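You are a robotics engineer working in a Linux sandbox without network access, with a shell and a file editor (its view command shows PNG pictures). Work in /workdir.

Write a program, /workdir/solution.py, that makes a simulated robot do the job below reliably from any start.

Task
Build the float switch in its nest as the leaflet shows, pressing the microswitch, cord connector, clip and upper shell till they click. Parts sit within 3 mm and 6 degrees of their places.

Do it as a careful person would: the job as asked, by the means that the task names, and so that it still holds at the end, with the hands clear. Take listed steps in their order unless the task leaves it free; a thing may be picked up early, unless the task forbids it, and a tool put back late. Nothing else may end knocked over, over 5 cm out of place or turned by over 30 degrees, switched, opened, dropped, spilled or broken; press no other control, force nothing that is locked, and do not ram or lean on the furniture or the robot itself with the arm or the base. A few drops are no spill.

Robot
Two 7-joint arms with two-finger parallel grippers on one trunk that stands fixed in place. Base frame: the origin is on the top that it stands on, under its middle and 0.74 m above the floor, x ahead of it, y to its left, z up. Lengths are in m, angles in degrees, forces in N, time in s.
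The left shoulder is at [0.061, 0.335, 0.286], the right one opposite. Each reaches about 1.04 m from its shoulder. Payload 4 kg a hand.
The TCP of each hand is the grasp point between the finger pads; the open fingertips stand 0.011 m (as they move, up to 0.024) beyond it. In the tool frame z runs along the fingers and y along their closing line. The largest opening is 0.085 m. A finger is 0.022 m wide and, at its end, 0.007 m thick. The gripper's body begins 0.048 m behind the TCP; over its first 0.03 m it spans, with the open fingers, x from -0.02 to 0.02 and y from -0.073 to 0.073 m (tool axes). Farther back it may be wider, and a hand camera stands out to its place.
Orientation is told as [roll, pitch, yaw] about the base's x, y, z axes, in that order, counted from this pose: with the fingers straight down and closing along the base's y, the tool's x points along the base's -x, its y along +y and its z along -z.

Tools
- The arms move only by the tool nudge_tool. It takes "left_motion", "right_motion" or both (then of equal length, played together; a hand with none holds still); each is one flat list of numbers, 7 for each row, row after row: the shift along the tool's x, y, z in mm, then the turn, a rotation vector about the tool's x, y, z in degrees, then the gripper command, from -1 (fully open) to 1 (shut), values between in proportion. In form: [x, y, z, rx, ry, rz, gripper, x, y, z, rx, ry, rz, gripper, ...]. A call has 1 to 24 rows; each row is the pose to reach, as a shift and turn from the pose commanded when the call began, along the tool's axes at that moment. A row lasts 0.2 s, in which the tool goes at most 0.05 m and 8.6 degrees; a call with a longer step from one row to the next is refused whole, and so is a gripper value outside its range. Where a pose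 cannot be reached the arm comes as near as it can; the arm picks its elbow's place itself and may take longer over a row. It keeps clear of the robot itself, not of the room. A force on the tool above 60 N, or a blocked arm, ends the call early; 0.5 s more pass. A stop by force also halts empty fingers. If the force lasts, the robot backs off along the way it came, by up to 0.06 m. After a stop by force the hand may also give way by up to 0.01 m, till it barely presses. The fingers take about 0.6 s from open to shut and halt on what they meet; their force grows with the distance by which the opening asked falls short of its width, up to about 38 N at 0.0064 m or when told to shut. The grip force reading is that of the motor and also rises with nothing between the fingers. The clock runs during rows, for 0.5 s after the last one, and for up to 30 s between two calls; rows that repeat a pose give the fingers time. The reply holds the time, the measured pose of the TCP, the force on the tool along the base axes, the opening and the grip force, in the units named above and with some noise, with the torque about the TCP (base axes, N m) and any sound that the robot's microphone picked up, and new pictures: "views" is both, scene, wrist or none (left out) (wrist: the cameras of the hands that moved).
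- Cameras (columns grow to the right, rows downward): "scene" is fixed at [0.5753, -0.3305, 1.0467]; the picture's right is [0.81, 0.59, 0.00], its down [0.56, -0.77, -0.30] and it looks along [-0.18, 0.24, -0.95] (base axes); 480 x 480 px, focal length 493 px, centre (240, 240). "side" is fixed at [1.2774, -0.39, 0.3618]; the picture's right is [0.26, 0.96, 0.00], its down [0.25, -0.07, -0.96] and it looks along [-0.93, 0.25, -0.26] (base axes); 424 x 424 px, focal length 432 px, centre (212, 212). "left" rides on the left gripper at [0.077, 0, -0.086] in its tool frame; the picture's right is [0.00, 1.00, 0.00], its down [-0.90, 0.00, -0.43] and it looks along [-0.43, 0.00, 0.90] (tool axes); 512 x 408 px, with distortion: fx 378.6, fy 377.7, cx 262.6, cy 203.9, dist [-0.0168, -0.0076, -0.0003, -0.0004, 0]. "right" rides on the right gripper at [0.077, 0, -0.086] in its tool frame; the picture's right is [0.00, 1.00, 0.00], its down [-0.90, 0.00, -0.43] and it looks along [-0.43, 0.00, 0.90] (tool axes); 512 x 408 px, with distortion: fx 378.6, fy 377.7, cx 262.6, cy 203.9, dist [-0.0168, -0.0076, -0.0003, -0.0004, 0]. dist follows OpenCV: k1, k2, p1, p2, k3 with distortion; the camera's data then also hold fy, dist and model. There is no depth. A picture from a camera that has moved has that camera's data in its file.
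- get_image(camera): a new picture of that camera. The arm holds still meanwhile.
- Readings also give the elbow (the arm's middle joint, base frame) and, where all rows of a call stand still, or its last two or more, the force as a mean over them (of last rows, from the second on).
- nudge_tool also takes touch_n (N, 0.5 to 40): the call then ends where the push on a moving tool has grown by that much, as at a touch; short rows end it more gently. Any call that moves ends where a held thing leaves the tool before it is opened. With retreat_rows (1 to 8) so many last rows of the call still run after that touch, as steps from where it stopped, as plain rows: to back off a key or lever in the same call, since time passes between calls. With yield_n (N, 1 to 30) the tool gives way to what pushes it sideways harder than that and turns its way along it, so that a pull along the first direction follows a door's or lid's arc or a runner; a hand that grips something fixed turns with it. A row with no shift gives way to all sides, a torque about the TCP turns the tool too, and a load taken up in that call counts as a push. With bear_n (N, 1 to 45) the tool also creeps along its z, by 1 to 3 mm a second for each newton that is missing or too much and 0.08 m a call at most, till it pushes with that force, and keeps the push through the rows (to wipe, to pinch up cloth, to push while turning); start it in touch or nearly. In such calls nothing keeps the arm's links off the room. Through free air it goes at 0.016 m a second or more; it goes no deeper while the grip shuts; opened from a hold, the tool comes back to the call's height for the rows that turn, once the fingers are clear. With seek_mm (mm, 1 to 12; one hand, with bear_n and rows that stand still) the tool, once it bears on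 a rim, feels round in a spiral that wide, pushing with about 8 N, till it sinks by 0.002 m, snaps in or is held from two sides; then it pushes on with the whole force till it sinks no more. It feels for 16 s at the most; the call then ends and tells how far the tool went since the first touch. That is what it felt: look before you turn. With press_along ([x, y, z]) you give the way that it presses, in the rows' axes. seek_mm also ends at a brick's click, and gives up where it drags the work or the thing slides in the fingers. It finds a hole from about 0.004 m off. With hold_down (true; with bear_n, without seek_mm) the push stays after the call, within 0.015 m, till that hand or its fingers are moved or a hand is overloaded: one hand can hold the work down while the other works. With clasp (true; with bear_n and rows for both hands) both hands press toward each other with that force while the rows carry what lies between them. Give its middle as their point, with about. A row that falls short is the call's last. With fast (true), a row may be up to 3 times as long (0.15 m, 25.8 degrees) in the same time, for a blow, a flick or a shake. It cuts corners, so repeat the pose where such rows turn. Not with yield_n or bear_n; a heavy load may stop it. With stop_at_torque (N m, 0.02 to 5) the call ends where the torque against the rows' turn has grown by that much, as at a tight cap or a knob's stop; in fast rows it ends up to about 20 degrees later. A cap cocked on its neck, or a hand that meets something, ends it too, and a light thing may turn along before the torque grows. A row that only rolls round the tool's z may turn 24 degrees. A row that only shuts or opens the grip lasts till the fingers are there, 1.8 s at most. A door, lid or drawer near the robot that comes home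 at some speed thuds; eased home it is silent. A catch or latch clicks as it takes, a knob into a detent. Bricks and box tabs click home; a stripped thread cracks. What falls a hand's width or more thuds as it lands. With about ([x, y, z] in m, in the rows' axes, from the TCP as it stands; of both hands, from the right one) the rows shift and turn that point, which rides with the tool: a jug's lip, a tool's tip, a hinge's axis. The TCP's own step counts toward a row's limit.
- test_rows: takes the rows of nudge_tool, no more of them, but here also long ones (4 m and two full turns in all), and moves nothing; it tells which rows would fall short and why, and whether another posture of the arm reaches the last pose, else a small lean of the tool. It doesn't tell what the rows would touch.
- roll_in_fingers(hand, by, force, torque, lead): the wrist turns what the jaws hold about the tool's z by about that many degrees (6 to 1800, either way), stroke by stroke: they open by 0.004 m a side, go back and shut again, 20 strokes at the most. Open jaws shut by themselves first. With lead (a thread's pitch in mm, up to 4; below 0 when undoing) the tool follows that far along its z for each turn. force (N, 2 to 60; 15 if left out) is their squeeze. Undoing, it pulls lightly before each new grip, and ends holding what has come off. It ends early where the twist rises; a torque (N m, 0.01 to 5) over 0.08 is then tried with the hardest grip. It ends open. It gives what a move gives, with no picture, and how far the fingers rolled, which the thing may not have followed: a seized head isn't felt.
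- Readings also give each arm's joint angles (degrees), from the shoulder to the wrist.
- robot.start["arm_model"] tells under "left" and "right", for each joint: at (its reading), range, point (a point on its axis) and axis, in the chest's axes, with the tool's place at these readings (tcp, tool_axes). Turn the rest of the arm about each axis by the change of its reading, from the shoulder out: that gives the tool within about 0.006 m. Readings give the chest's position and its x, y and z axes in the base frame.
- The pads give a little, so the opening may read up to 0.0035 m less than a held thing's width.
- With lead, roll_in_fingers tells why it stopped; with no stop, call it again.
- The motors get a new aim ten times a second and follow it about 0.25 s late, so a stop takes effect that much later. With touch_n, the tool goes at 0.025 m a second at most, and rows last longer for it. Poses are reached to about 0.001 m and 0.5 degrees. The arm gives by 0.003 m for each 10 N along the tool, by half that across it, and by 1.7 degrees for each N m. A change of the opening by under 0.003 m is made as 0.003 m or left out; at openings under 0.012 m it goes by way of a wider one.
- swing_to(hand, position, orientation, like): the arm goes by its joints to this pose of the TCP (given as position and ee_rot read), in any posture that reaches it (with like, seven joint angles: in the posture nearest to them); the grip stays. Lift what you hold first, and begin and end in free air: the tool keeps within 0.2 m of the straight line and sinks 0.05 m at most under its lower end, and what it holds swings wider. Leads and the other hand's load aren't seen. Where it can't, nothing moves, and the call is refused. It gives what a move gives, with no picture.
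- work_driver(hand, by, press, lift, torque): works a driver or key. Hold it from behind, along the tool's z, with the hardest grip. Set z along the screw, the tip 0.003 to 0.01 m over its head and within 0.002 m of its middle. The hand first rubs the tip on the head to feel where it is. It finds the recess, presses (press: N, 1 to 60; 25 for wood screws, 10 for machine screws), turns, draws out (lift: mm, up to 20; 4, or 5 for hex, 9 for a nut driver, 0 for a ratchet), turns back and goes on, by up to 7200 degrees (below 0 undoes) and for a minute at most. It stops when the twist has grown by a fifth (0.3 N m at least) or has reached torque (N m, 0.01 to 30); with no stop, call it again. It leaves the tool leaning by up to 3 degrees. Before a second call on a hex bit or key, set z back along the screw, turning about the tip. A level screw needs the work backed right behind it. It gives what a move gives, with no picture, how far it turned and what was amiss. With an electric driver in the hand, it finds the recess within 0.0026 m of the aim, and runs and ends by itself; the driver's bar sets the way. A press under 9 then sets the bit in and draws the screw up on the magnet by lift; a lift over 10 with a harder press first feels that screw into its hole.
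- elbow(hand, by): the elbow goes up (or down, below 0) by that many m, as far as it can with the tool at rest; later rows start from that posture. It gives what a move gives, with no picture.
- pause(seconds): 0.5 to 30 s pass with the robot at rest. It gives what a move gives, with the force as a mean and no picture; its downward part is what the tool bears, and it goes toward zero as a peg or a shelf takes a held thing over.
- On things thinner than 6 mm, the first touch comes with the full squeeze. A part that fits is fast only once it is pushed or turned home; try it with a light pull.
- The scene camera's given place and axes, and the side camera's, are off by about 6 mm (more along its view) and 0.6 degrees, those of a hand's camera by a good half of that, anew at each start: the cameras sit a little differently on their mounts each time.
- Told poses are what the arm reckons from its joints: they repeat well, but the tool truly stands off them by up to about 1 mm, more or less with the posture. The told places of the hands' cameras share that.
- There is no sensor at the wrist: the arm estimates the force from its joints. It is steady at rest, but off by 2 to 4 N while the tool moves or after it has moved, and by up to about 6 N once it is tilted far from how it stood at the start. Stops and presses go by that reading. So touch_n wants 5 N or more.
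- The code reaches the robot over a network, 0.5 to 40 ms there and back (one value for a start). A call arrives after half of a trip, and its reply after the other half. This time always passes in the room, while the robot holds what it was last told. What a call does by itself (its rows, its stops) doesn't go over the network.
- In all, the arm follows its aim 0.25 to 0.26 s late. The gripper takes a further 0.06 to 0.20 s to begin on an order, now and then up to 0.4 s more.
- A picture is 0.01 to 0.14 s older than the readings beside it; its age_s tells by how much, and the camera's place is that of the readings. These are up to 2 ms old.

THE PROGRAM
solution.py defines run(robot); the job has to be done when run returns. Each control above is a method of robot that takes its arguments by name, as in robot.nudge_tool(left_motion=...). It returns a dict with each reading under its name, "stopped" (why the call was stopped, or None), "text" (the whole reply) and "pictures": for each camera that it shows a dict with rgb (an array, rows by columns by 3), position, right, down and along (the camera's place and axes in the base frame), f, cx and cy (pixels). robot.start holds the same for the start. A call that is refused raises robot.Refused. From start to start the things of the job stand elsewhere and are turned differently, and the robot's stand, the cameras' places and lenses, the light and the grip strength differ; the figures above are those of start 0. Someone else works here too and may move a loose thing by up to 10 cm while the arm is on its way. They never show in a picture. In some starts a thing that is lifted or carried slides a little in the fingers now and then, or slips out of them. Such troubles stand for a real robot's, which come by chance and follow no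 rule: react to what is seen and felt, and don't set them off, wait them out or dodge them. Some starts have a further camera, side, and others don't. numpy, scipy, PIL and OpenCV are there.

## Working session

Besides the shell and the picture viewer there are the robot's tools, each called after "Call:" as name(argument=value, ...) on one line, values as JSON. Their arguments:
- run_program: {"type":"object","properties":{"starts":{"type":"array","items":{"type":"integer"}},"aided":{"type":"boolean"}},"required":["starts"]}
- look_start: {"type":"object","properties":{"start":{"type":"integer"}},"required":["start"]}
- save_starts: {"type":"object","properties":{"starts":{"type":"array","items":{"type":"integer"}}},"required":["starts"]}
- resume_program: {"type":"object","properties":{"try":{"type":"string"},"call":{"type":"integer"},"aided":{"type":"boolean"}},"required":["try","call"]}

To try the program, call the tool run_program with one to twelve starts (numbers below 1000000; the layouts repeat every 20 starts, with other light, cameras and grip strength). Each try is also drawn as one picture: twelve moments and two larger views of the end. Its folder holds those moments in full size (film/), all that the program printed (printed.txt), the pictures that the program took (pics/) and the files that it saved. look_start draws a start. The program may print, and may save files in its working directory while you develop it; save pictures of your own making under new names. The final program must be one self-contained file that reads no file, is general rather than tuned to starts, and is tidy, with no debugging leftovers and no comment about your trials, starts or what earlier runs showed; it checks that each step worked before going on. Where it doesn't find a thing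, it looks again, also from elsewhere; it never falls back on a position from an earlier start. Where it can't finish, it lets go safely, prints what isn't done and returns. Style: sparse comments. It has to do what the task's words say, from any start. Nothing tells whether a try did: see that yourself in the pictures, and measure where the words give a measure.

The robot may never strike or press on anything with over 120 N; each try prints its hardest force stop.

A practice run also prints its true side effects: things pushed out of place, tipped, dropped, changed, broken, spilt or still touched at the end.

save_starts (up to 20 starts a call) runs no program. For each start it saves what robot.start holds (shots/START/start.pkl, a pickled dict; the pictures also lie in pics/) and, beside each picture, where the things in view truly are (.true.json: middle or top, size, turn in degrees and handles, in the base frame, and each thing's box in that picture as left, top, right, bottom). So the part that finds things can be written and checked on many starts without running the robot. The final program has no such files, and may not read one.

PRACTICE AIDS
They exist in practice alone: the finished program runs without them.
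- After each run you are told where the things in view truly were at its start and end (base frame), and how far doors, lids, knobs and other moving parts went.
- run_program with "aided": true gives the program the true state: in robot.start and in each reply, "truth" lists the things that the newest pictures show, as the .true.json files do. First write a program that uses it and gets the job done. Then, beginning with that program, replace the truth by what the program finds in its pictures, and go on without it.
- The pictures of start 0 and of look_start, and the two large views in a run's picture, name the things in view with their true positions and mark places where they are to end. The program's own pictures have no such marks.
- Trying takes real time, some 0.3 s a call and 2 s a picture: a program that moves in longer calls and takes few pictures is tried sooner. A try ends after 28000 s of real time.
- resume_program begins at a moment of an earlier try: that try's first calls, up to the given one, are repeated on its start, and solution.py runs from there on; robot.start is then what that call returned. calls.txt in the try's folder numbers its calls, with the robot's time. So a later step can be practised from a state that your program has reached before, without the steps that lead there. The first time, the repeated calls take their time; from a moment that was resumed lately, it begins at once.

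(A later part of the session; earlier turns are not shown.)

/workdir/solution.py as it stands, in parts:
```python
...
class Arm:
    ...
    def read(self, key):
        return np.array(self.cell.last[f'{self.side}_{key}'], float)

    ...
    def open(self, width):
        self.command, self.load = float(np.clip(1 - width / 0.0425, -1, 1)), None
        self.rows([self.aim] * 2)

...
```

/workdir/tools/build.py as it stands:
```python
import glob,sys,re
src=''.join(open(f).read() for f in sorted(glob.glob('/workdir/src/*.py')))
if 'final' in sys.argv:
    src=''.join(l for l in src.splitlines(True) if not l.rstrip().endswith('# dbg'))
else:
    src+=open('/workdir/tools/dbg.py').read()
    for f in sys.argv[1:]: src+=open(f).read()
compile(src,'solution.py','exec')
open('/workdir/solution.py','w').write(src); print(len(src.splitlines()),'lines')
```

```bash
cd /workdir; sed -n 150,215p runs/039_start86/notes.txt | cut -c1-190; ls runs/039_start86/film | head -30; ls start0 start0/pics; tail -5 runs/039_start86/calls.txt | cut -c1-200
```

```text
nest moved (-0.2 0.0 -0.0 | 0.0 -0.0 0.0) 0.88 / lower shell (0.3 0.1 0.0 | -0.0 -0.0 -0.2) 0.67 / ball cage (0.3 0.2 0.0 | 0.0 0.0 -0.3) 0.61
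hover error (-1.0 0.2 18.6 | -0.1 -0.0 -0.1)
in hand (-0.2 -0.1 -0.2 | 0.0 0.0 -0.1) kept 0.665 free 0.697 px 0.427 0.018
down (0.2 0.4 -0.6 | -0.1 0.0 0.1) [-1.4 -0.8  2.5] proud -0.63
nest moved (0.0 0.0 -0.0 | 0.0 -0.0 -0.0) 0.88 / lower shell (0.5 0.1 -0.0 | -0.0 -0.0 -0.2) 0.68 / ball cage (0.4 0.2 0.0 | 0.0 0.0 -0.2) 0.73
built striker (0.2 0.3 0.4 | -0.4 0.2 -0.6) 0.765 
===== steel ball 371.9 214
recognise steel ball 0.531 (606.9 62.5 -0.0 | -0.0 0.0 6.4) colour 0.483
grasp (0, 0) True left width 0.019 lie None
track (606.7 62.1 -0.0 | -0.0 0.0 2.8) 0.548
track (606.6 62.0 -0.1 | -0.0 0.0 5.0) 0.526
gripped (606.5 62.3 -0.1 | -0.0 0.0 0.0) 0.397 width 0.019 in hand (-0.5 0.1 -0.3 | -0.1 0.1 0.2)
in hand (-0.5 -0.1 -0.6 | -0.0 0.0 0.0) kept 0.409 free 0.444 px 0.364 0.019
in hand (0.9 3.0 -0.2 | 0.0 0.0 -0.0) kept 0.241 free 0.316 px 9.269 0.019
nest moved (0.1 -0.5 0.1 | -0.0 -0.0 -0.0) 0.93 / lower shell (0.5 0.0 0.0 | -0.0 0.0 -0.2) 0.77 / ball cage (0.5 0.3 0.0 | 0.0 0.0 -0.1) 0.76
hover error (-0.5 0.6 48.1 | -0.2 0.1 -0.0)
in hand (-2.2 0.2 0.5 | -0.0 -0.0 -0.0) kept 0.18 free 0.41 px 6.237 0.019
SLID (-2.2 0.2 0.5 | -0.0 -0.0 -0.0) kept 0.18 free 0.41 px 6.237 
nest moved (-0.0 0.4 -0.2 | 0.0 -0.0 -0.0) 0.88 / lower shell (0.5 0.0 0.1 | -0.0 0.0 -0.2) 0.79 / ball cage (0.4 0.3 0.0 | 0.0 -0.0 -0.2) 0.77
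hover error (-2.1 0.0 23.5 | -0.2 0.1 0.0)
in hand (-0.4 -0.2 -1.1 | -0.0 0.0 0.1) kept 0.425 free 0.447 px 1.391 0.019
nest moved (-0.2 0.0 0.2 | 0.0 -0.0 -0.0) 0.89 / lower shell (0.4 0.0 0.0 | -0.0 -0.0 -0.3) 0.76 / ball cage (0.4 0.3 0.0 | -0.0 -0.0 -0.2) 0.76
hover error (0.0 -0.0 22.4 | -0.2 0.2 0.1)
in hand (-0.1 -0.2 -2.7 | -0.0 0.0 0.1) kept 0.351 free 0.425 px 4.752 0.019
SLID (-0.1 -0.2 -2.7 | -0.0 0.0 0.1) kept 0.351 free 0.425 px 4.752 
down (0.1 -0.5 5.0 | -0.2 0.2 0.3) [-0.5 -0.5  0. ] proud 5.023
nest moved (0.2 -0.1 -0.3 | 0.0 -0.0 0.0) 0.93 / lower shell (0.4 0.0 0.0 | -0.0 0.0 -0.2) 0.77 / ball cage (0.5 0.2 0.0 | 0.0 0.0 -0.2) 0.77
built steel ball (0.5 -0.0 -0.3 | 0.3 -0.3 -0.1) 0.388 
===== clip 395.8 237
recognise clip 0.737 (399.7 -219.3 0.2 | -0.0 0.0 -17.3) colour 0.06
grasp (0, 0) True left width 0.033 lie None
track (399.7 -219.4 0.3 | -0.0 0.0 -17.3) 0.804
track (399.6 -219.5 0.1 | -0.0 -0.0 -17.3) 0.824
gripped (399.9 -219.5 0.0 | 0.1 -0.2 -17.4) 0.719 width 0.033 in hand (0.6 -0.0 -0.4 | -0.1 -0.2 0.1)
in hand (-0.2 -0.0 -0.3 | -0.0 0.2 -0.0) kept 0.72 free 0.729 px 0.206 0.033
in hand (-0.1 -0.0 -0.1 | -0.0 0.1 -0.0) kept 0.668 free 0.671 px 0.126 0.033
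nest moved (-0.8 0.5 -0.3 | 0.0 -0.0 -0.0) 0.89 / lower shell (0.5 -0.0 0.0 | -0.0 0.0 -0.2) 0.70 / ball cage (0.5 0.2 0.0 | 0.0 0.0 -0.2) 0.71
hover error (0.5 0.1 41.4 | 0.1 0.1 -0.0)
in hand (-0.1 0.0 -0.1 | -0.0 0.2 -0.0) kept 0.693 free 0.699 px 0.147 0.033
nest moved (0.6 -0.5 0.4 | 0.0 -0.0 0.0) 0.93 / lower shell (0.5 0.0 0.0 | -0.0 -0.0 -0.3) 0.74 / ball cage (0.4 0.2 0.0 | -0.0 -0.0 -0.2) 0.49
hover error (-0.8 0.4 12.5 | 0.1 0.1 -0.0)
   [nudge_tool t=426.5] stopped in row 14 (left hand): the force on the tool changed by as much as was asked; the commanded pose now lies on the row's line, as far along as the tool got
in hand (-0.2 0.0 -0.3 | -0.0 0.1 -0.1) kept 0.689 free 0.699 px 0.199 0.033
down (0.3 -0.5 6.1 | 0.1 0.0 0.2) [-0.9 -0.2  2.4] proud 6.111
in hand (-0.1 0.0 -0.2 | -0.0 0.2 -0.0) kept 0.687 free 0.7 px 0.126 0.033
nest moved (0.2 0.1 0.4 | 0.0 -0.0 0.0) 0.88 / lower shell (0.6 -0.1 0.0 | 0.0 -0.0 -0.3) 0.75 / ball cage (0.4 -0.1 0.0 | -0.0 -0.0 -0.3) 0.60
hover error (-0.8 0.5 17.1 | 0.1 0.1 0.1)
in hand (-0.1 0.0 -0.2 | -0.0 0.2 -0.1) kept 0.693 free 0.693 px 0.131 0.033
nest moved (-0.1 -0.0 -0.3 | 0.0 -0.0 -0.0) 0.90 / lower shell (0.6 -0.1 0.0 | -0.0 -0.0 -0.3) 0.75 / ball cage (0.4 -0.1 0.0 | -0.0 -0.0 -0.4) 0.52
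hover error (-0.5 0.4 13.2 | 0.1 0.1 0.2)
in hand (-0.1 0.0 -0.2 | -0.0 0.0 -0.1) kept 0.682 free 0.691 px 0.256 0.033
down (-0.0 -0.2 0.9 | 0.1 0.0 -0.0) [-0.2 -0.3  4.2] proud 0.964
nest moved (-0.1 -0.1 -0.1 | 0.0 -0.0 0.0) 0.93 / lower shell (0.6 -0.1 0.0 | -0.0 0.0 -0.2) 0.71 / ball cage (0.6 -0.2 -0.0 | -0.0 0.0 -0.4) 0.41
built clip (0.6 -0.3 1.6 | -0.2 -0.8 -0.5) 0.773 
   [nudge_tool t=444.1] stopped in row 13 (left hand): the force on the tool changed by as much as was asked; the commanded pose now lies on the row's line, as far along as the tool got
press touch (-0.8 -0.1 -0.1 | -0.1 0.2 0.1) [-1.2 -1.3  0.3]
push 0.01 [ 0.1 -0.9 14. ] (-1.2 -0.1 0.4 | -0.5 0.7 -0.0)
push 0.013 [-0.3 -1.3 16.5] (-1.7 0.1 1.0 | -0.6 0.8 0.0)
push 0.016 [-0.8 -1.4 20.7] (-1.9 -0.0 1.2 | -0.8 0.9 0.1)
push 0.019 [-0.8 -1.2 24.8] (-2.1 -0.0 1.3 | -0.9 1.1 0.0)
push 0.022 [-0.4 -1.1 28.6] (-2.5 -0.0 1.7 | -1.1 1.3 -0.0)
   [nudge_tool t=451.1] heard: snap
push 0.025 [ 0.2 -0.7 32.2] (-2.3 -0.2 2.5 | -1.1 1.4 0.0)
===== upper shell 455.7 282
recognise upper shell 0.938 (810.0 -123.6 -0.3 | -0.0 -0.0 -49.7) colour 0.033
grasp (0, 12) False right width 0.057 lie 0.0
00_0s.png
01_22s.png
02_55s.png
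03_82s.png
04_108s.png
05_150s.png
06_198s.png
07_248s.png
08_317s.png
09_380s.png
10_474s.png
11_567s.png
start0:
pics

start0/pics:
000_left.json
000_left.png
000_right.json
000_right.png
000_scene.json
000_scene.png
000_side.json
000_side.png
332 557.9 s nudge_tool
333 559.8 s nudge_tool
334 560.9 s nudge_tool
335 562.4 s nudge_tool
336 567.0 s swing_to
```

```bash
cd /workdir; python3 tools/build.py; cp -r src src_040; python3 -c "import ast;ast.parse(open('solution.py').read())"; awk 'length>120 && !/# dbg/' src/*.py
```

```text
1952 lines
```

Call:
run_program(starts=[85,105,92,93,94,95,97,98,99,100,101,102])

```text
start 85: the program ran to its end; ended at 575 s after 336 calls; force stops 0; side effects: none; picture: runs/040_start85/film.png
truly, at the start (base frame, m): lower shell middle [0.007, -0.187, 0.009], turned 12.0 degrees; ball cage middle [0.406, -0.355, 0.008], turned 54.0 degrees; striker middle [0.128, -0.214, 0.01], turned 89.0 degrees; steel ball middle [0.228, -0.368, 0.01], turned -153.0 degrees; microswitch middle [0.268, -0.091, 0.005], turned -126.0 degrees; cord connector middle [0.501, -0.311, 0.008], turned 19.0 degrees; cage clip middle [0.365, -0.154, 0.008], turned 108.0 degrees; upper shell middle [0.296, -0.534, 0.014], turned 110.0 degrees; leaflet middle [0.544, -0.04, 0.133], turned -53.0 degrees
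truly, at the end (base frame, m): lower shell middle [0.284, -0.284, 0.017], turned -45.0 degrees; ball cage middle [0.272, -0.272, 0.02], turned -45.0 degrees; striker middle [0.288, -0.287, 0.025], turned -44.0 degrees; steel ball middle [0.27, -0.27, 0.024], turned -23.0 degrees; microswitch middle [0.3, -0.3, 0.023], turned -45.0 degrees; cord connector middle [0.326, -0.325, 0.022], turned -45.0 degrees; cage clip middle [0.272, -0.272, 0.032], turned 135.0 degrees; upper shell middle [0.284, -0.284, 0.032], turned -45.0 degrees
The float switch is built.
END sim time 575.4 calls 336 real 483

start 105: the program ran to its end; ended at 724 s after 469 calls; force stops 0; side effects: none; picture: runs/040_start105/film.png
truly, at the start (base frame, m): lower shell middle [0.007, -0.187, 0.009], turned 12.0 degrees; ball cage middle [0.406, -0.356, 0.008], turned 54.0 degrees; striker middle [0.128, -0.214, 0.01], turned 89.0 degrees; steel ball middle [0.228, -0.368, 0.01], turned -153.0 degrees; microswitch middle [0.268, -0.092, 0.005], turned -126.0 degrees; cord connector middle [0.501, -0.311, 0.008], turned 19.0 degrees; cage clip middle [0.365, -0.154, 0.008], turned 108.0 degrees; upper shell middle [0.296, -0.534, 0.014], turned 110.0 degrees; leaflet middle [0.544, -0.04, 0.133], turned -53.0 degrees
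truly, at the end (base frame, m): lower shell middle [0.285, -0.285, 0.017], turned -45.0 degrees; ball cage middle [0.272, -0.274, 0.02], turned -45.0 degrees; striker middle [0.288, -0.288, 0.025], turned -45.0 degrees; steel ball middle [0.27, -0.27, 0.024], turned 137.0 degrees; microswitch middle [0.301, -0.301, 0.023], turned -44.0 degrees; cord connector middle [0.326, -0.326, 0.022], turned -44.0 degrees; cage clip middle [0.272, -0.274, 0.032], turned 136.0 degrees; upper shell middle [0.31, -0.278, 0.041], turned -4.0 degrees
Trouble: the left hand met something on its way
Trouble: the left hand met something on its way
Trouble: the left hand met something on its way
Trouble: Non-positive determinant (left-handed or null coordinate frame) in rotation matrix 0: [[ 8.5076e+11  6.8120e+11 -1.4669e+07]
 [ 7.4461e+11  5.9620e+11 -1.2838e+07]
 [-1.4732e+07 -1.1796e+07  2.5401e+02]].
Trouble: no room for the upper shell
Trouble: no room for the upper shell
Trouble: no room for the upper shell
Trouble: no room for the upper shell
Trouble: no room for the upper shell
Trouble: no room for the upper shell
Trouble: no room for the upper shell
Trouble: no room for the upper shell
Trouble: no room for the upper shell
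Not done: upper shell
END sim time 724.4 calls 469 real 689

start 92: the program ran to its end; ended at 405 s after 250 calls; force stops 0; side effects: none; picture: runs/040_start92/film.png
truly, at the start (base frame, m): lower shell middle [0.138, -0.203, 0.009], turned -117.0 degrees; ball cage middle [0.449, -0.228, 0.008], turned -19.0 degrees; striker middle [0.379, 0.117, 0.01], turned -3.0 degrees; steel ball middle [0.262, -0.474, 0.01], turned 11.0 degrees; microswitch middle [0.317, 0.034, 0.005], turned 127.0 degrees; cord connector middle [0.345, -0.281, 0.008], turned 117.0 degrees; cage clip middle [0.213, 0.026, 0.008], turned 60.0 degrees; upper shell middle [0.416, -0.097, 0.014], turned 70.0 degrees; leaflet middle [0.653, -0.168, 0.133], turned -72.0 degrees
truly, at the end (base frame, m): lower shell middle [0.3, -0.152, 0.017], turned -90.0 degrees; ball cage middle [0.3, -0.134, 0.02], turned -90.0 degrees; striker middle [0.3, -0.155, 0.025], turned -89.0 degrees; steel ball middle [0.3, -0.132, 0.024], turned 81.0 degrees; microswitch middle [0.299, -0.175, 0.023], turned -90.0 degrees; cord connector middle [0.299, -0.21, 0.022], turned -90.0 degrees; cage clip middle [0.3, -0.134, 0.032], turned 90.0 degrees; upper shell middle [0.3, -0.152, 0.032], turned -90.0 degrees
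The float switch is built.
END sim time 405.4 calls 250 real 368

start 93: the program ran to its end; ended at 358 s after 240 calls; force stops 0; side effects: none; picture: runs/040_start93/film.png
truly, at the start (base frame, m): lower shell middle [0.205, -0.054, 0.009], turned 39.0 degrees; ball cage middle [0.423, -0.169, 0.008], turned 173.0 degrees; striker middle [0.498, 0.039, 0.01], turned 77.0 degrees; steel ball middle [0.535, -0.177, 0.01], turned 5.0 degrees; microswitch middle [0.43, 0.089, 0.005], turned 129.0 degrees; cord connector middle [0.308, -0.059, 0.008], turned 164.0 degrees; cage clip middle [0.623, 0.032, 0.008], turned -50.0 degrees; upper shell middle [0.322, -0.212, 0.014], turned 157.0 degrees; leaflet middle [0.468, 0.313, 0.133], turned 8.0 degrees
truly, at the end (base frame, m): lower shell middle [0.452, -0.05, 0.017], turned 0.0 degrees; ball cage middle [0.434, -0.05, 0.02], turned 0.0 degrees; striker middle [0.456, -0.049, 0.025], turned -1.0 degrees; steel ball middle [0.431, -0.049, 0.024], turned 5.0 degrees; microswitch middle [0.474, -0.05, 0.023], turned 0.0 degrees; cord connector middle [0.51, -0.05, 0.022], turned -1.0 degrees; cage clip middle [0.434, -0.05, 0.032], turned 1.0 degrees; upper shell middle [0.452, -0.05, 0.032], turned 0.0 degrees
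The float switch is built.
END sim time 358.2 calls 240 real 334

start 94: the program ran to its end; ended at 432 s after 278 calls; force stops 0; side effects: none; picture: runs/040_start94/film.png
truly, at the start (base frame, m): lower shell middle [0.333, -0.12, 0.009], turned 136.0 degrees; ball cage middle [0.175, -0.073, 0.008], turned -61.0 degrees; striker middle [0.651, 0.001, 0.01], turned 92.0 degrees; steel ball middle [0.726, -0.235, 0.01], turned -139.0 degrees; microswitch middle [0.539, -0.152, 0.005], turned -144.0 degrees; cord connector middle [0.526, -0.218, 0.008], turned 38.0 degrees; cage clip middle [0.375, 0.062, 0.008], turned 57.0 degrees; upper shell middle [0.754, -0.021, 0.014], turned 97.0 degrees; leaflet middle [0.472, 0.294, 0.133], turned -6.0 degrees
truly, at the end (base frame, m): lower shell middle [0.502, -0.05, 0.017], turned 0.0 degrees; ball cage middle [0.484, -0.051, 0.02], turned 0.0 degrees; striker middle [0.506, -0.051, 0.025], turned 0.0 degrees; steel ball middle [0.482, -0.051, 0.024], turned -100.0 degrees; microswitch middle [0.524, -0.05, 0.023], turned 0.0 degrees; cord connector middle [0.56, -0.05, 0.022], turned 0.0 degrees; cage clip middle [0.484, -0.051, 0.032], turned 0.0 degrees; upper shell middle [0.502, -0.05, 0.032], turned 0.0 degrees
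The float switch is built.
END sim time 432.3 calls 276 real 394

start 95: the program ran to its end; ended at 658 s after 369 calls; force stops 0; side effects: none; picture: runs/040_start95/film.png
truly, at the start (base frame, m): lower shell middle [0.294, -0.111, 0.009], turned 132.0 degrees; ball cage middle [0.295, -0.382, 0.008], turned -80.0 degrees; striker middle [0.412, -0.199, 0.01], turned 49.0 degrees; steel ball middle [0.392, -0.329, 0.01], turned 20.0 degrees; microswitch middle [0.125, -0.1, 0.005], turned -22.0 degrees; cord connector middle [0.424, -0.392, 0.008], turned -27.0 degrees; cage clip middle [0.18, -0.315, 0.008], turned 138.0 degrees; upper shell middle [0.512, -0.293, 0.014], turned 62.0 degrees; leaflet middle [0.497, 0.011, 0.133], turned -39.0 degrees
truly, at the end (base frame, m): lower shell middle [0.214, -0.214, 0.017], turned -45.0 degrees; ball cage middle [0.201, -0.201, 0.02], turned -45.0 degrees; striker middle [0.216, -0.217, 0.025], turned -45.0 degrees; steel ball middle [0.198, -0.199, 0.024], turned -169.0 degrees; microswitch middle [0.23, -0.229, 0.023], turned -44.0 degrees; cord connector middle [0.255, -0.254, 0.022], turned -44.0 degrees; cage clip middle [0.201, -0.201, 0.032], turned 136.0 degrees; upper shell middle [0.214, -0.214, 0.032], turned -44.0 degrees
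Trouble: the ball cage is not as it was seen
The float switch is built.
END sim time 658.4 calls 367 real 543

start 97: the program ran to its end; ended at 437 s after 270 calls; force stops 0; side effects: none; picture: runs/040_start97/film.png
truly, at the start (base frame, m): lower shell middle [0.237, -0.215, 0.009], turned -153.0 degrees; ball cage middle [0.228, -0.037, 0.008], turned 174.0 degrees; striker middle [0.246, 0.037, 0.01], turned 39.0 degrees; steel ball middle [0.603, -0.134, 0.01], turned -58.0 degrees; microswitch middle [0.188, 0.02, 0.005], turned 32.0 degrees; cord connector middle [0.335, -0.267, 0.008], turned -166.0 degrees; cage clip middle [0.464, -0.175, 0.008], turned -143.0 degrees; upper shell middle [0.488, 0.031, 0.014], turned -61.0 degrees; leaflet middle [0.425, 0.257, 0.133], turned -8.0 degrees
truly, at the end (base frame, m): lower shell middle [0.402, -0.1, 0.017], turned 0.0 degrees; ball cage middle [0.385, -0.1, 0.02], turned 0.0 degrees; striker middle [0.407, -0.1, 0.025], turned 0.0 degrees; steel ball middle [0.382, -0.1, 0.024], turned -19.0 degrees; microswitch middle [0.425, -0.1, 0.023], turned 0.0 degrees; cord connector middle [0.46, -0.1, 0.022], turned 0.0 degrees; cage clip middle [0.385, -0.1, 0.032], turned 180.0 degrees; upper shell middle [0.402, -0.1, 0.032], turned 0.0 degrees
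Trouble: the microswitch is not as it was seen
The float switch is built.
END sim time 436.8 calls 270 real 397

start 98: the program ran to its end; ended at 441 s after 301 calls; force stops 0; side effects: none; picture: runs/040_start98/film.png
truly, at the start (base frame, m): lower shell middle [0.419, 0.093, 0.009], turned -31.0 degrees; ball cage middle [0.41, -0.292, 0.008], turned 68.0 degrees; striker middle [0.361, 0.008, 0.01], turned -75.0 degrees; steel ball middle [0.172, -0.244, 0.01], turned 32.0 degrees; microswitch middle [0.243, 0.118, 0.005], turned -42.0 degrees; cord connector middle [0.301, 0.018, 0.008], turned 66.0 degrees; cage clip middle [0.201, 0.056, 0.008], turned 124.0 degrees; upper shell middle [0.314, -0.427, 0.014], turned 11.0 degrees; leaflet middle [0.652, -0.093, 0.133], turned -84.0 degrees
truly, at the end (base frame, m): lower shell middle [0.3, -0.152, 0.017], turned -90.0 degrees; ball cage middle [0.299, -0.135, 0.02], turned -90.0 degrees; striker middle [0.299, -0.157, 0.025], turned -90.0 degrees; steel ball middle [0.299, -0.131, 0.024], turned 43.0 degrees; microswitch middle [0.299, -0.174, 0.023], turned -91.0 degrees; cord connector middle [0.299, -0.21, 0.022], turned -90.0 degrees; cage clip middle [0.299, -0.135, 0.032], turned 89.0 degrees; upper shell middle [0.3, -0.152, 0.032], turned -91.0 degrees
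Trouble: the fingers did not close on the lower shell
The float switch is built.
END sim time 441.2 calls 300 real 413

start 99: the program ran to its end; ended at 415 s after 267 calls; force stops 0; side effects: none; picture: runs/040_start99/film.png
truly, at the start (base frame, m): lower shell middle [0.384, -0.19, 0.009], turned -65.0 degrees; ball cage middle [0.294, -0.211, 0.008], turned -40.0 degrees; striker middle [0.474, -0.254, 0.01], turned -18.0 degrees; steel ball middle [0.57, 0.016, 0.01], turned -27.0 degrees; microswitch middle [0.554, 0.079, 0.005], turned -58.0 degrees; cord connector middle [0.608, -0.203, 0.008], turned 94.0 degrees; cage clip middle [0.23, -0.009, 0.008], turned 26.0 degrees; upper shell middle [0.662, -0.059, 0.014], turned 115.0 degrees; leaflet middle [0.558, 0.25, 0.133], turned 11.0 degrees
truly, at the end (base frame, m): lower shell middle [0.502, -0.1, 0.017], turned 0.0 degrees; ball cage middle [0.484, -0.1, 0.02], turned 0.0 degrees; striker middle [0.506, -0.1, 0.025], turned 0.0 degrees; steel ball middle [0.481, -0.1, 0.024], turned -67.0 degrees; microswitch middle [0.525, -0.1, 0.023], turned 0.0 degrees; cord connector middle [0.56, -0.1, 0.022], turned 0.0 degrees; cage clip middle [0.484, -0.1, 0.032], turned 0.0 degrees; upper shell middle [0.502, -0.1, 0.032], turned 0.0 degrees
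The float switch is built.
END sim time 415.4 calls 267 real 381

start 100: the program ran to its end; ended at 412 s after 258 calls; force stops 0; side effects: none; picture: runs/040_start100/film.png
truly, at the start (base frame, m): lower shell middle [0.15, 0.067, 0.009], turned -81.0 degrees; ball cage middle [0.26, -0.038, 0.008], turned 13.0 degrees; striker middle [0.405, -0.215, 0.01], turned -114.0 degrees; steel ball middle [0.501, -0.2, 0.01], turned -26.0 degrees; microswitch middle [0.28, -0.171, 0.005], turned 154.0 degrees; cord connector middle [0.424, 0.046, 0.008], turned -91.0 degrees; cage clip middle [0.721, -0.03, 0.008], turned 28.0 degrees; upper shell middle [0.514, -0.35, 0.014], turned -64.0 degrees; leaflet middle [0.433, 0.254, 0.133], turned -5.0 degrees
truly, at the end (base frame, m): lower shell middle [0.452, -0.1, 0.017], turned 0.0 degrees; ball cage middle [0.434, -0.1, 0.02], turned 0.0 degrees; striker middle [0.456, -0.1, 0.025], turned 0.0 degrees; steel ball middle [0.431, -0.1, 0.024], turned -26.0 degrees; microswitch middle [0.474, -0.1, 0.023], turned 0.0 degrees; cord connector middle [0.51, -0.1, 0.022], turned 0.0 degrees; cage clip middle [0.434, -0.1, 0.032], turned 0.0 degrees; upper shell middle [0.452, -0.1, 0.032], turned 0.0 degrees
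The float switch is built.
END sim time 411.7 calls 258 real 379

start 101: the program ran to its end; ended at 409 s after 260 calls; force stops 0; side effects: none; picture: runs/040_start101/film.png
truly, at the start (base frame, m): lower shell middle [0.41, 0.081, 0.009], turned 147.0 degrees; ball cage middle [0.294, -0.182, 0.008], turned 87.0 degrees; striker middle [0.281, -0.077, 0.01], turned 38.0 degrees; steel ball middle [0.616, -0.081, 0.01], turned -126.0 degrees; microswitch middle [0.184, -0.176, 0.005], turned 151.0 degrees; cord connector middle [0.528, 0.001, 0.008], turned -111.0 degrees; cage clip middle [0.734, -0.087, 0.008], turned 59.0 degrees; upper shell middle [0.399, -0.247, 0.014], turned 166.0 degrees; leaflet middle [0.417, 0.258, 0.133], turned 3.0 degrees
truly, at the end (base frame, m): lower shell middle [0.452, -0.1, 0.017], turned 0.0 degrees; ball cage middle [0.434, -0.1, 0.02], turned 0.0 degrees; striker middle [0.456, -0.1, 0.025], turned 1.0 degrees; steel ball middle [0.432, -0.1, 0.024], turned -46.0 degrees; microswitch middle [0.474, -0.1, 0.023], turned 1.0 degrees; cord connector middle [0.51, -0.1, 0.022], turned 0.0 degrees; cage clip middle [0.434, -0.1, 0.032], turned 0.0 degrees; upper shell middle [0.452, -0.1, 0.032], turned 0.0 degrees
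Trouble: the steel ball slipped out of the fingers
The float switch is built.
END sim time 408.9 calls 260 real 380

start 102: the program ran to its end; ended at 347 s after 246 calls; force stops 0; side effects: none; picture: runs/040_start102/film.png
truly, at the start (base frame, m): lower shell middle [0.35, -0.112, 0.009], turned -92.0 degrees; ball cage middle [0.387, 0.141, 0.008], turned -87.0 degrees; striker middle [0.209, 0.006, 0.01], turned -44.0 degrees; steel ball middle [0.564, 0.045, 0.01], turned -83.0 degrees; microswitch middle [0.273, -0.054, 0.005], turned 0.0 degrees; cord connector middle [0.524, 0.041, 0.008], turned -58.0 degrees; cage clip middle [0.723, 0.064, 0.008], turned -30.0 degrees; upper shell middle [0.7, -0.053, 0.014], turned 21.0 degrees; leaflet middle [0.498, 0.31, 0.133], turned -5.0 degrees
truly, at the end (base frame, m): lower shell middle [0.502, -0.05, 0.017], turned 0.0 degrees; ball cage middle [0.485, -0.051, 0.02], turned 0.0 degrees; striker middle [0.507, -0.051, 0.025], turned 0.0 degrees; steel ball middle [0.48, -0.051, 0.024], turned -82.0 degrees; microswitch middle [0.524, -0.05, 0.023], turned 0.0 degrees; cord connector middle [0.56, -0.05, 0.022], turned 0.0 degrees; cage clip middle [0.485, -0.051, 0.032], turned 0.0 degrees; upper shell middle [0.502, -0.05, 0.032], turned 1.0 degrees
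The float switch is built.
END sim time 346.8 calls 246 real 329
```

```bash
cd /workdir; n=$(grep -n "===== upper shell" runs/040_start105/notes.txt | head -1 | cut -d: -f1); tail -n +$n runs/040_start105/notes.txt | cut -c1-200 | head -150
```

```text
===== upper shell 465.5 322
recognise upper shell 0.773 (296.9 -533.1 -0.1 | -0.0 -0.0 109.3) colour 0.825
grasp (0, 0) False right width 0.057 lie 0.0
track (296.9 -534.9 -0.4 | -0.0 0.0 109.7) 0.926
track (296.7 -534.7 -0.1 | -0.0 0.0 109.7) 0.866
gripped (296.8 -534.7 -0.2 | -0.1 0.2 109.9) 0.721 width 0.057 in hand (-0.1 0.2 -0.3 | 0.1 0.4 0.4)
set down at (446.3 -252.3 0.0 | 0.0 0.0 -45.0)
   [nudge_tool t=510.5] stopped in row 17 (right hand): the force on the tool changed by as much as was asked; the commanded pose now lies on the row's line, as far along as the tool got
===== upper shell 511.7 338
guesses upper shell [7.62, 7.21, 5.74, 5.63, 5.5, 5.16, 5.08, 5.01]
astray upper shell score 15.581 share 0.75 [ 446.1 -251.7   13.5] yaw -46.013 lean 0.037 
astray took 6.086 views 340 342
grasp (0, 0) True left width 0.057 lie None
track (444.8 -249.5 -0.2 | 0.0 0.0 -45.5) 0.93
track (444.9 -249.4 0.2 | 0.0 0.0 -45.6) 0.875
gripped (445.2 -249.5 0.4 | -0.1 -0.1 -45.7) 0.85 width 0.057 in hand (2.5 -0.1 0.6 | -0.2 -0.2 -0.2)
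in hand (0.4 -0.2 -0.8 | 0.1 -0.1 -0.3) kept 0.734 free 0.889 px 1.293 0.057
in hand (0.5 -0.2 -0.6 | 0.0 -0.8 -0.4) kept 0.621 free 0.82 px 1.285 0.057
nest moved (-3.0 0.1 0.5 | 0.0 -0.0 -0.0) 0.73 / lower shell (0.4 0.3 0.0 | -0.0 0.0 -0.3) 0.57 / ball cage (0.5 -0.6 -0.1 | 0.0 0.0 0.5) 0.33
hover error (0.2 -0.7 56.7 | 0.1 0.0 -0.8)
in hand (-0.1 -0.1 -0.6 | 0.0 -0.2 -0.2) kept 0.639 free 0.839 px 1.147 0.057
nest moved (-0.2 0.0 -0.4 | 0.0 0.0 -0.1) 0.73 / lower shell (0.6 0.3 0.0 | -0.0 0.0 0.3) 0.20 / ball cage (0.0 -0.3 -0.1 | 0.0 -0.0 0.4) 0.00
hover error (-1.4 0.2 25.1 | 0.1 0.2 -0.2)
   [nudge_tool t=565.2] stopped in row 5 (left hand): the force on the tool changed by as much as was asked; the commanded pose now lies on the row's line, as far along as the tool got
in hand (0.6 -0.1 1.0 | 0.1 -4.4 -0.1) kept 0.533 free 0.926 px 1.578 0.057
SLID (0.6 -0.1 1.0 | 0.1 -4.4 -0.1) kept 0.533 free 0.926 px 1.578 
down (0.7 -0.1 5.7 | -0.0 -4.3 -0.2) [-0.3  1.5  1.8] proud 9.333
in hand (0.0 -0.0 -0.0 | 0.0 -0.1 -0.1) kept 0.859 free 0.877 px 0.126 0.057
nest moved (-0.0 -0.3 0.1 | 0.0 -0.0 -0.1) 0.74 / lower shell (0.6 0.3 0.0 | -0.0 0.0 0.3) 0.22 / ball cage (0.0 -0.3 -0.1 | 0.0 -0.0 0.4) 0.00
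hover error (-1.6 -0.1 26.2 | -0.0 -4.4 -0.3)
NOTE resync (-0.1 0.6 -1.8 | -0.2 -0.1 0.4)
in hand (0.1 -0.0 -0.0 | 0.0 -0.1 -0.0) kept 0.851 free 0.861 px 0.082 0.057
nest moved (0.2 0.2 -0.0 | 0.0 -0.0 -0.2) 0.76 / lower shell (0.4 0.4 -0.0 | -0.0 -0.0 0.3) 0.27 / ball cage (0.0 -0.3 -0.1 | 0.0 -0.0 0.3) 0.00
hover error (-1.7 0.3 27.5 | 0.2 -0.1 -0.4)
in hand (0.6 0.0 1.3 | 0.0 -3.7 -0.0) kept 0.554 free 0.885 px 1.77 0.057
SLID (0.6 0.0 1.3 | 0.0 -3.7 -0.0) kept 0.554 free 0.885 px 1.77 
down (1.7 -0.9 5.5 | -0.1 -3.9 0.2) [-1.1  4.4  7.8] proud 8.803
in hand (0.1 -0.0 0.0 | -0.0 -0.2 -0.0) kept 0.87 free 0.873 px 0.102 0.057
nest moved (-0.3 -0.0 0.2 | 0.0 -0.0 -0.0) 0.74 / lower shell (0.6 0.5 0.0 | -0.0 0.0 0.3) 0.34 / ball cage (0.0 -0.3 -0.1 | 0.0 -0.0 0.2) 0.00
hover error (-2.1 -0.1 22.0 | -0.1 -3.4 -0.0)
in hand (0.1 0.0 0.1 | -0.0 -0.4 0.0) kept 0.859 free 0.873 px 0.145 0.057
nest moved (0.1 0.0 0.0 | 0.0 -0.0 -0.0) 0.84 / lower shell (0.3 0.5 -0.0 | -0.0 -0.0 0.2) 0.47 / ball cage (0.0 -0.4 -0.2 | 0.0 -0.0 -0.8) 0.00
hover error (-1.7 -0.7 25.3 | -0.0 0.3 -3.4)
   [nudge_tool t=586.3] stopped in row 14 (left hand): the force on the tool changed by as much as was asked; the commanded pose now lies on the row's line, as far along as the tool got
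in hand (0.1 0.0 0.0 | 0.0 -0.4 -0.0) kept 0.875 free 0.889 px 0.179 0.057
down (1.2 -0.9 18.0 | -0.2 0.2 0.1) [-1.1  1.2  1.7] proud 18.268
in hand (0.1 0.0 0.0 | 0.0 -0.5 -0.0) kept 0.853 free 0.869 px 0.199 0.057
nest moved (-0.0 -0.2 0.1 | 0.0 -0.0 0.0) 0.84 / lower shell (0.2 0.3 0.0 | 0.0 -0.0 2.7) 0.22 / ball cage (0.0 -0.3 -0.2 | -0.0 -0.0 -1.2) 0.12
hover error (-0.4 -0.1 30.3 | -0.2 0.1 -0.3)
in hand (0.1 0.0 0.0 | -0.0 -0.2 -0.0) kept 0.849 free 0.864 px 0.194 0.057
nest moved (-0.1 -0.3 0.2 | 0.0 -0.0 -0.0) 0.83 / lower shell (0.4 0.6 0.0 | -0.0 -0.0 2.6) 0.11 / ball cage (-0.0 -0.5 -0.2 | -0.0 0.0 -2.0) 0.24
hover error (-1.7 -0.5 25.2 | -0.2 0.2 -0.6)
   [nudge_tool t=597.6] stopped in row 24 (left hand): the force on the tool changed by as much as was asked; the commanded pose now lies on the row's line, as far along as the tool got
in hand (0.7 0.0 1.5 | -0.0 -4.3 -0.1) kept 0.474 free 0.885 px 1.832 0.057
SLID (0.7 0.0 1.5 | -0.0 -4.3 -0.1) kept 0.474 free 0.885 px 1.832 
down (2.3 -0.9 8.8 | -0.3 -4.6 0.3) [-1.8  0.4  1.6] proud 12.71
in hand (0.0 0.0 0.0 | -0.0 -0.3 0.0) kept 0.884 free 0.887 px 0.105 0.057
nest moved (0.0 0.1 -0.1 | 0.0 -0.0 0.1) 0.84 / lower shell (0.4 0.5 0.0 | -0.0 -0.0 2.7) 0.07 / ball cage (0.2 -0.4 -0.2 | 0.0 0.0 -3.6) 0.11
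hover error (-0.5 -1.3 27.7 | -0.1 -4.3 -1.5)
in hand (0.1 0.0 -0.0 | -0.0 0.0 0.0) kept 0.861 free 0.868 px 0.149 0.057
nest moved (0.0 0.1 0.1 | 0.0 -0.0 -0.0) 0.89 / lower shell (1.0 0.9 -0.0 | -0.0 0.0 2.7) 0.10 / ball cage (0.2 -0.3 -0.1 | 0.0 0.0 -6.7) 0.16
hover error (-0.5 -0.9 27.6 | -0.2 -0.1 -2.7)
   [nudge_tool t=606.0] stopped in row 11 (left hand): the force on the tool changed by as much as was asked; the commanded pose now lies on the row's line, as far along as the tool got
in hand (0.1 -0.0 -0.2 | -0.0 0.1 0.0) kept 0.874 free 0.89 px 0.237 0.057
down (1.8 -1.0 21.1 | -0.2 0.0 0.0) [-1.1  0.9  2.5] proud 21.191
in hand (0.0 -0.1 -0.5 | -0.1 0.7 -0.2) kept 0.84 free 0.875 px 0.532 0.057
nest moved (0.1 -0.1 -0.0 | 0.0 -0.0 0.0) 0.90 / lower shell (0.8 1.0 -0.0 | 0.0 -0.0 2.5) 0.05 / ball cage (-0.1 -0.4 -0.1 | 0.0 -0.0 -12.5) 0.03
hover error (-0.5 0.8 33.5 | -0.1 -0.0 -5.7)
in hand (-0.0 -0.0 -0.3 | 0.0 0.7 -0.2) kept 0.85 free 0.876 px 0.398 0.057
nest moved (-0.4 -0.4 0.0 | 0.0 -0.0 0.0) 0.86 / lower shell (2.2 2.1 -0.0 | 0.0 -0.0 2.5) 0.00 / ball cage (-0.4 -0.4 -0.1 | 0.0 -0.0 -21.5) 0.00
hover error (-0.5 -0.8 29.8 | -0.0 -0.0 -9.1)
   [nudge_tool t=612.3] stopped in row 3 (left hand): the force on the tool changed by as much as was asked; the commanded pose now lies on the row's line, as far along as the tool got
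TROUBLE Trouble('the left hand met something on its way') 612.3 396
===== upper shell 612.3 396
set down at (158.3 -132.1 0.0 | 0.0 0.0 -22.4)
NOTE resync (-1.6 -0.6 -0.4 | 1.1 0.3 -6.2)
in hand (0.2 -0.1 -0.6 | 0.1 0.9 -0.0) kept 0.735 free 0.884 px 1.225 0.057
SLID (0.2 -0.1 -0.6 | 0.1 0.9 -0.0) kept 0.735 free 0.884 px 1.225 
in hand (-0.0 -0.0 0.2 | -0.0 -0.8 -0.3) kept 0.833 free 0.891 px 0.511 0.057
===== upper shell 625.7 403
recognise upper shell 0.904 (156.4 -131.3 0.1 | -0.0 0.0 -22.2) colour 0.871
grasp (0, 0) True left width 0.057 lie None
track (156.4 -131.1 0.2 | 0.0 0.0 -22.3) 0.947
track (156.4 -131.4 0.3 | 0.0 0.0 -22.3) 0.869
gripped (156.6 -130.9 0.7 | 0.1 -0.5 -22.4) 0.853 width 0.057 in hand (1.8 -0.0 0.7 | 0.1 -0.4 -0.1)
in hand (0.3 -0.3 -0.9 | 0.1 0.2 -0.5) kept 0.723 free 0.87 px 1.696 0.057
in hand (0.4 -0.1 -1.1 | 0.1 -0.0 -0.2) kept 0.596 free 0.823 px 1.576 0.057
SLID (0.4 -0.1 -1.1 | 0.1 -0.0 -0.2) kept 0.596 free 0.823 px 1.576 
nest moved (0.2 -0.4 -0.1 | 0.0 -0.0 -0.1) 0.83 / lower shell (13.2 11.7 -0.0 | 0.0 -0.0 2.5) 0.00 / ball cage (-1.1 -0.4 -0.0 | 0.0 -0.0 -31.4) 0.00
hover error (-2.8 0.9 59.9 | 0.1 -0.1 -10.0)
   [nudge_tool t=646.1] stopped in row 8 (left hand): the force on the tool changed by as much as was asked; the commanded pose now lies on the row's line, as far along as the tool got
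TROUBLE Trouble('the left hand met something on its way') 646.1 419
===== upper shell 646.1 419
set down at (182.4 -108.1 0.0 | 0.0 0.0 -11.2)
NOTE resync (-0.2 -0.7 1.3 | 0.1 0.0 -2.8)
in hand (-0.0 -0.1 -0.1 | 0.0 0.3 -0.1) kept 0.862 free 0.884 px 0.284 0.057
in hand (-0.3 -0.1 -0.0 | 0.0 0.6 -0.3) kept 0.828 free 0.875 px 0.413 0.057
===== upper shell 659.8 426
recognise upper shell 0.891 (180.6 -107.7 0.1 | 0.0 0.0 -11.3) colour 0.793
grasp (0, 0) True left width 0.057 lie None
track (180.5 -107.6 0.2 | 0.0 0.0 -11.3) 0.935
track (180.6 -107.6 0.2 | 0.0 0.0 -11.4) 0.867
gripped (180.5 -107.5 0.6 | 0.1 -0.5 -11.2) 0.858 width 0.057 in hand (2.0 0.2 0.2 | 0.2 -0.5 0.4)
in hand (0.2 -0.3 -1.1 | 0.0 0.5 -0.4) kept 0.699 free 0.89 px 1.794 0.057
in hand (0.3 -0.1 -1.2 | 0.1 0.2 -0.3) kept 0.601 free 0.837 px 1.73 0.057
SLID (0.3 -0.1 -1.2 | 0.1 0.2 -0.3) kept 0.601 free 0.837 px 1.73 
nest moved (0.6 0.4 0.0 | 0.0 -0.0 0.0) 0.78 / lower shell (434.1 380.1 -0.0 | 0.0 -0.0 2.5) 0.00 / ball cage (-6.2 -0.3 -0.0 | 0.0 -0.0 -36.9) 0.00
hover error (-15.7 0.3 61.0 | 0.2 0.1 -5.7)
   [nudge_tool t=680.1] stopped in row 8 (left hand): the force on the tool changed by as much as was asked; the commanded pose now lies on the row's line, as far along as the tool got
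TROUBLE Trouble('the left hand met something on its way') 680.1 442
===== upper shell 680.1 442
set down at (182.4 -132.0 0.0 | 0.0 0.0 -4.9)
NOTE resync (-0.7 0.2 0.0 | 0.1 0.2 -1.0)
in hand (-0.1 -0.1 -0.1 | -0.0 0.4 -0.0) kept 0.876 free 0.883 px 0.233 0.057
in hand (-0.2 -0.1 0.1 | -0.0 0.2 -0.3) kept 0.838 free 0.881 px 0.5 0.057
===== upper shell 693.1 449
recognise upper shell 0.906 (180.7 -131.4 0.0 | 0.0 0.0 -5.0) colour 0.831
grasp (0, 0) True left width 0.057 lie None
track (180.4 -131.3 0.2 | -0.0 0.0 -5.0) 0.936
track (180.4 -131.3 0.4 | 0.0 0.0 -5.0) 0.872
gripped (180.6 -130.9 0.8 | 0.1 -0.4 -5.1) 0.858 width 0.057 in hand (1.7 -0.0 0.6 | 0.1 -0.3 -0.0)
in hand (0.3 -0.2 -1.3 | 0.0 0.4 -0.4) kept 0.697 free 0.889 px 1.881 0.057
in hand (0.2 -0.2 -1.3 | -0.0 0.6 -0.1) kept 0.63 free 0.875 px 1.979 0.057
SLID (0.2 -0.2 -1.3 | -0.0 0.6 -0.1) kept 0.63 free 0.875 px 1.979 
TROUBLE ValueError('Non-positive determinant (left-handed or null coordinate frame) in rotation matrix 0: [[ 8.5076e+11  6.8120e+11 -1.4669e+07]\n [ 7.4461e+11  5.9620e+11 -1.2838e+07]\n [-1.4732e+07 
===== upper shell 710.3 464
TROUBLE Trouble('no room for the upper shell') 710.3 464
===== upper shell 710.3 464
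TROUBLE Trouble('no room for the upper shell') 710.3 464
===== upper shell 710.3 464
TROUBLE Trouble('no room for the upper shell') 710.3 464
===== upper shell 710.3 464
TROUBLE Trouble('no room for the upper shell') 710.3 464
===== upper shell 710.3 464
TROUBLE Trouble('no room for the upper shell') 710.3 464
===== upper shell 710.3 464
TROUBLE Trouble('no room for the upper shell') 710.3 464
===== upper shell 710.3 464
TROUBLE Trouble('no room for the upper shell') 710.3 464
===== upper shell 710.3 464
TROUBLE Trouble('no room for the upper shell') 710.3 464
TROUBLE Trouble('no room for the upper shell') 710.3 464
   [nudge_tool t=718.7] stopped in row 7 (left hand): the force on the tool changed by as much as was asked; the commanded pose now lies on the row's line, as far along as the tool got
END sim time 724.4 calls 469 real 689
```

View /workdir/runs/040_start105/film.png

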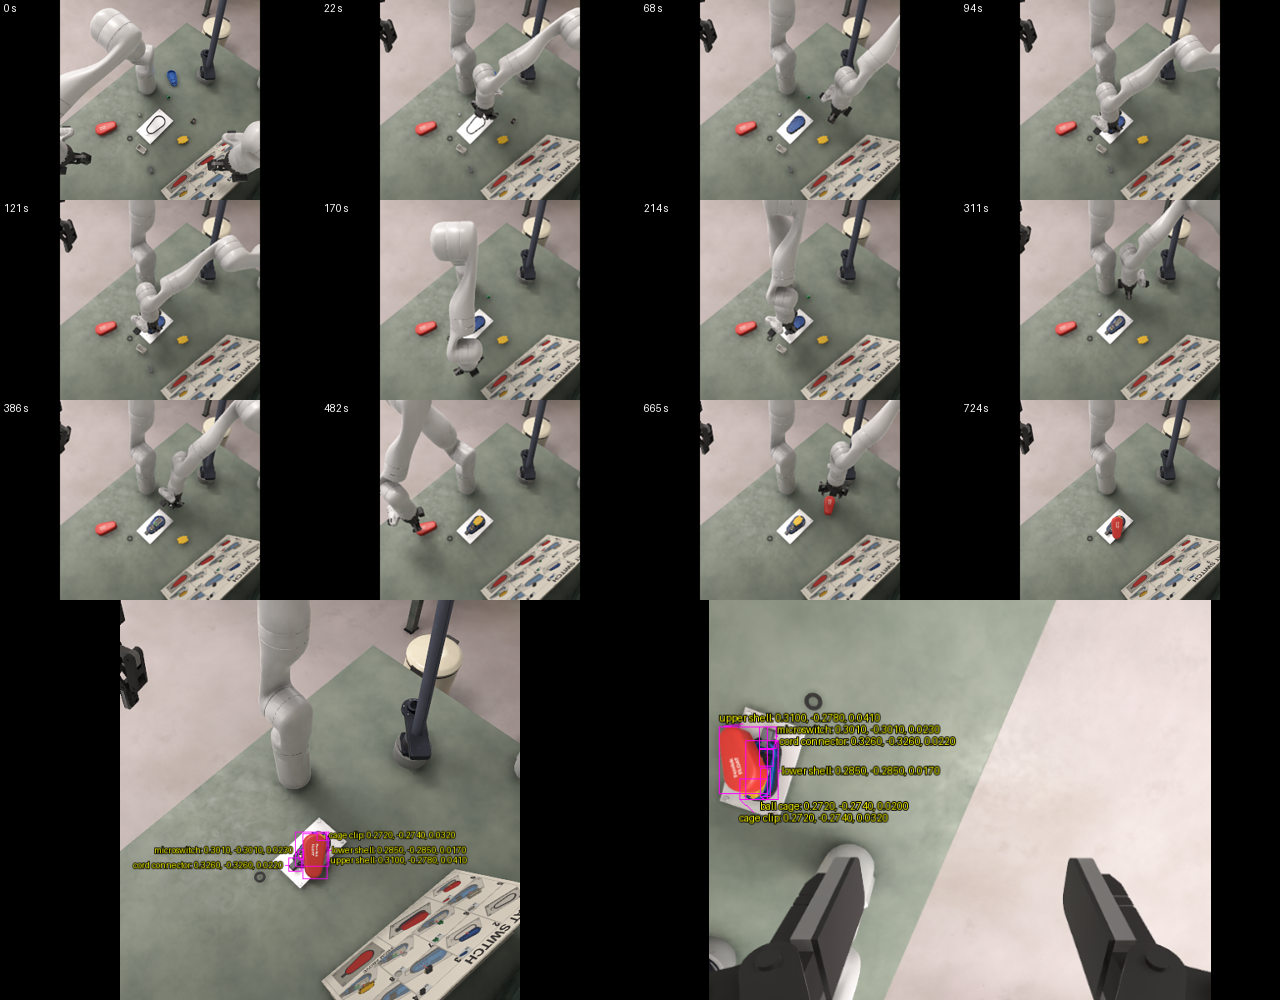

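```bash
cd /workdir; cat src/10_head.py
```

```text
"""Builds the float switch in its nest, in the leaflet's order.

Parts are found by colour, measured by fitting edge models to the hand cameras'
pictures, measured again in the fingers, set in and, where they snap, pressed
till the microphone reports the click.
"""
import collections
import contextlib
import copy
import functools
import itertools
import math

import cv2
import numpy as np
from scipy import ndimage
from scipy.spatial import ConvexHull
from scipy.spatial.transform import Rotation

MM = 0.001
UP = np.array([0.0, 0.0, 1.0])


class Trouble(Exception):
    """A step went wrong in a way that another attempt may mend."""


# ---------------------------------------------------------------- geometry

def frame(R=np.eye(3), p=(0, 0, 0)):
    T = np.eye(4)
    T[:3, :3], T[:3, 3] = R, p
    return T


def shift(x=0.0, y=0.0, z=0.0):
    return frame(p=(x, y, z))


def turn(x=0.0, y=0.0, z=0.0):
    return frame(Rotation.from_euler('xyz', [x, y, z], degrees=True).as_matrix())


def inv(T):
    return frame(T[:3, :3].T, -T[:3, :3].T @ T[:3, 3])


def apply(T, pts):
    return np.asarray(pts) @ T[:3, :3].T + T[:3, 3]


def twist(v):
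    return frame(Rotation.from_rotvec(v[3:]).as_matrix(), v[:3])


def rotvec(T):
    return Rotation.from_matrix(T[:3, :3]).as_rotvec(degrees=True)


def heading(T):
    return math.degrees(math.atan2(T[1, 0], T[0, 0]))


def lean(T):
    return math.degrees(math.acos(np.clip(T[2, 2], -1, 1)))


def angle(A, B):
    return np.linalg.norm(rotvec(inv(A) @ B))


def upright(T, z=0.0):
    return shift(T[0, 3], T[1, 3], z) @ turn(z=heading(T))


def wrap(a):
    return (a + 180) % 360 - 180


def unit(v):
    return v / np.maximum(np.linalg.norm(v, axis=-1, keepdims=True), 1e-12)


DOWN = frame(np.diag([-1.0, 1.0, -1.0]))
```

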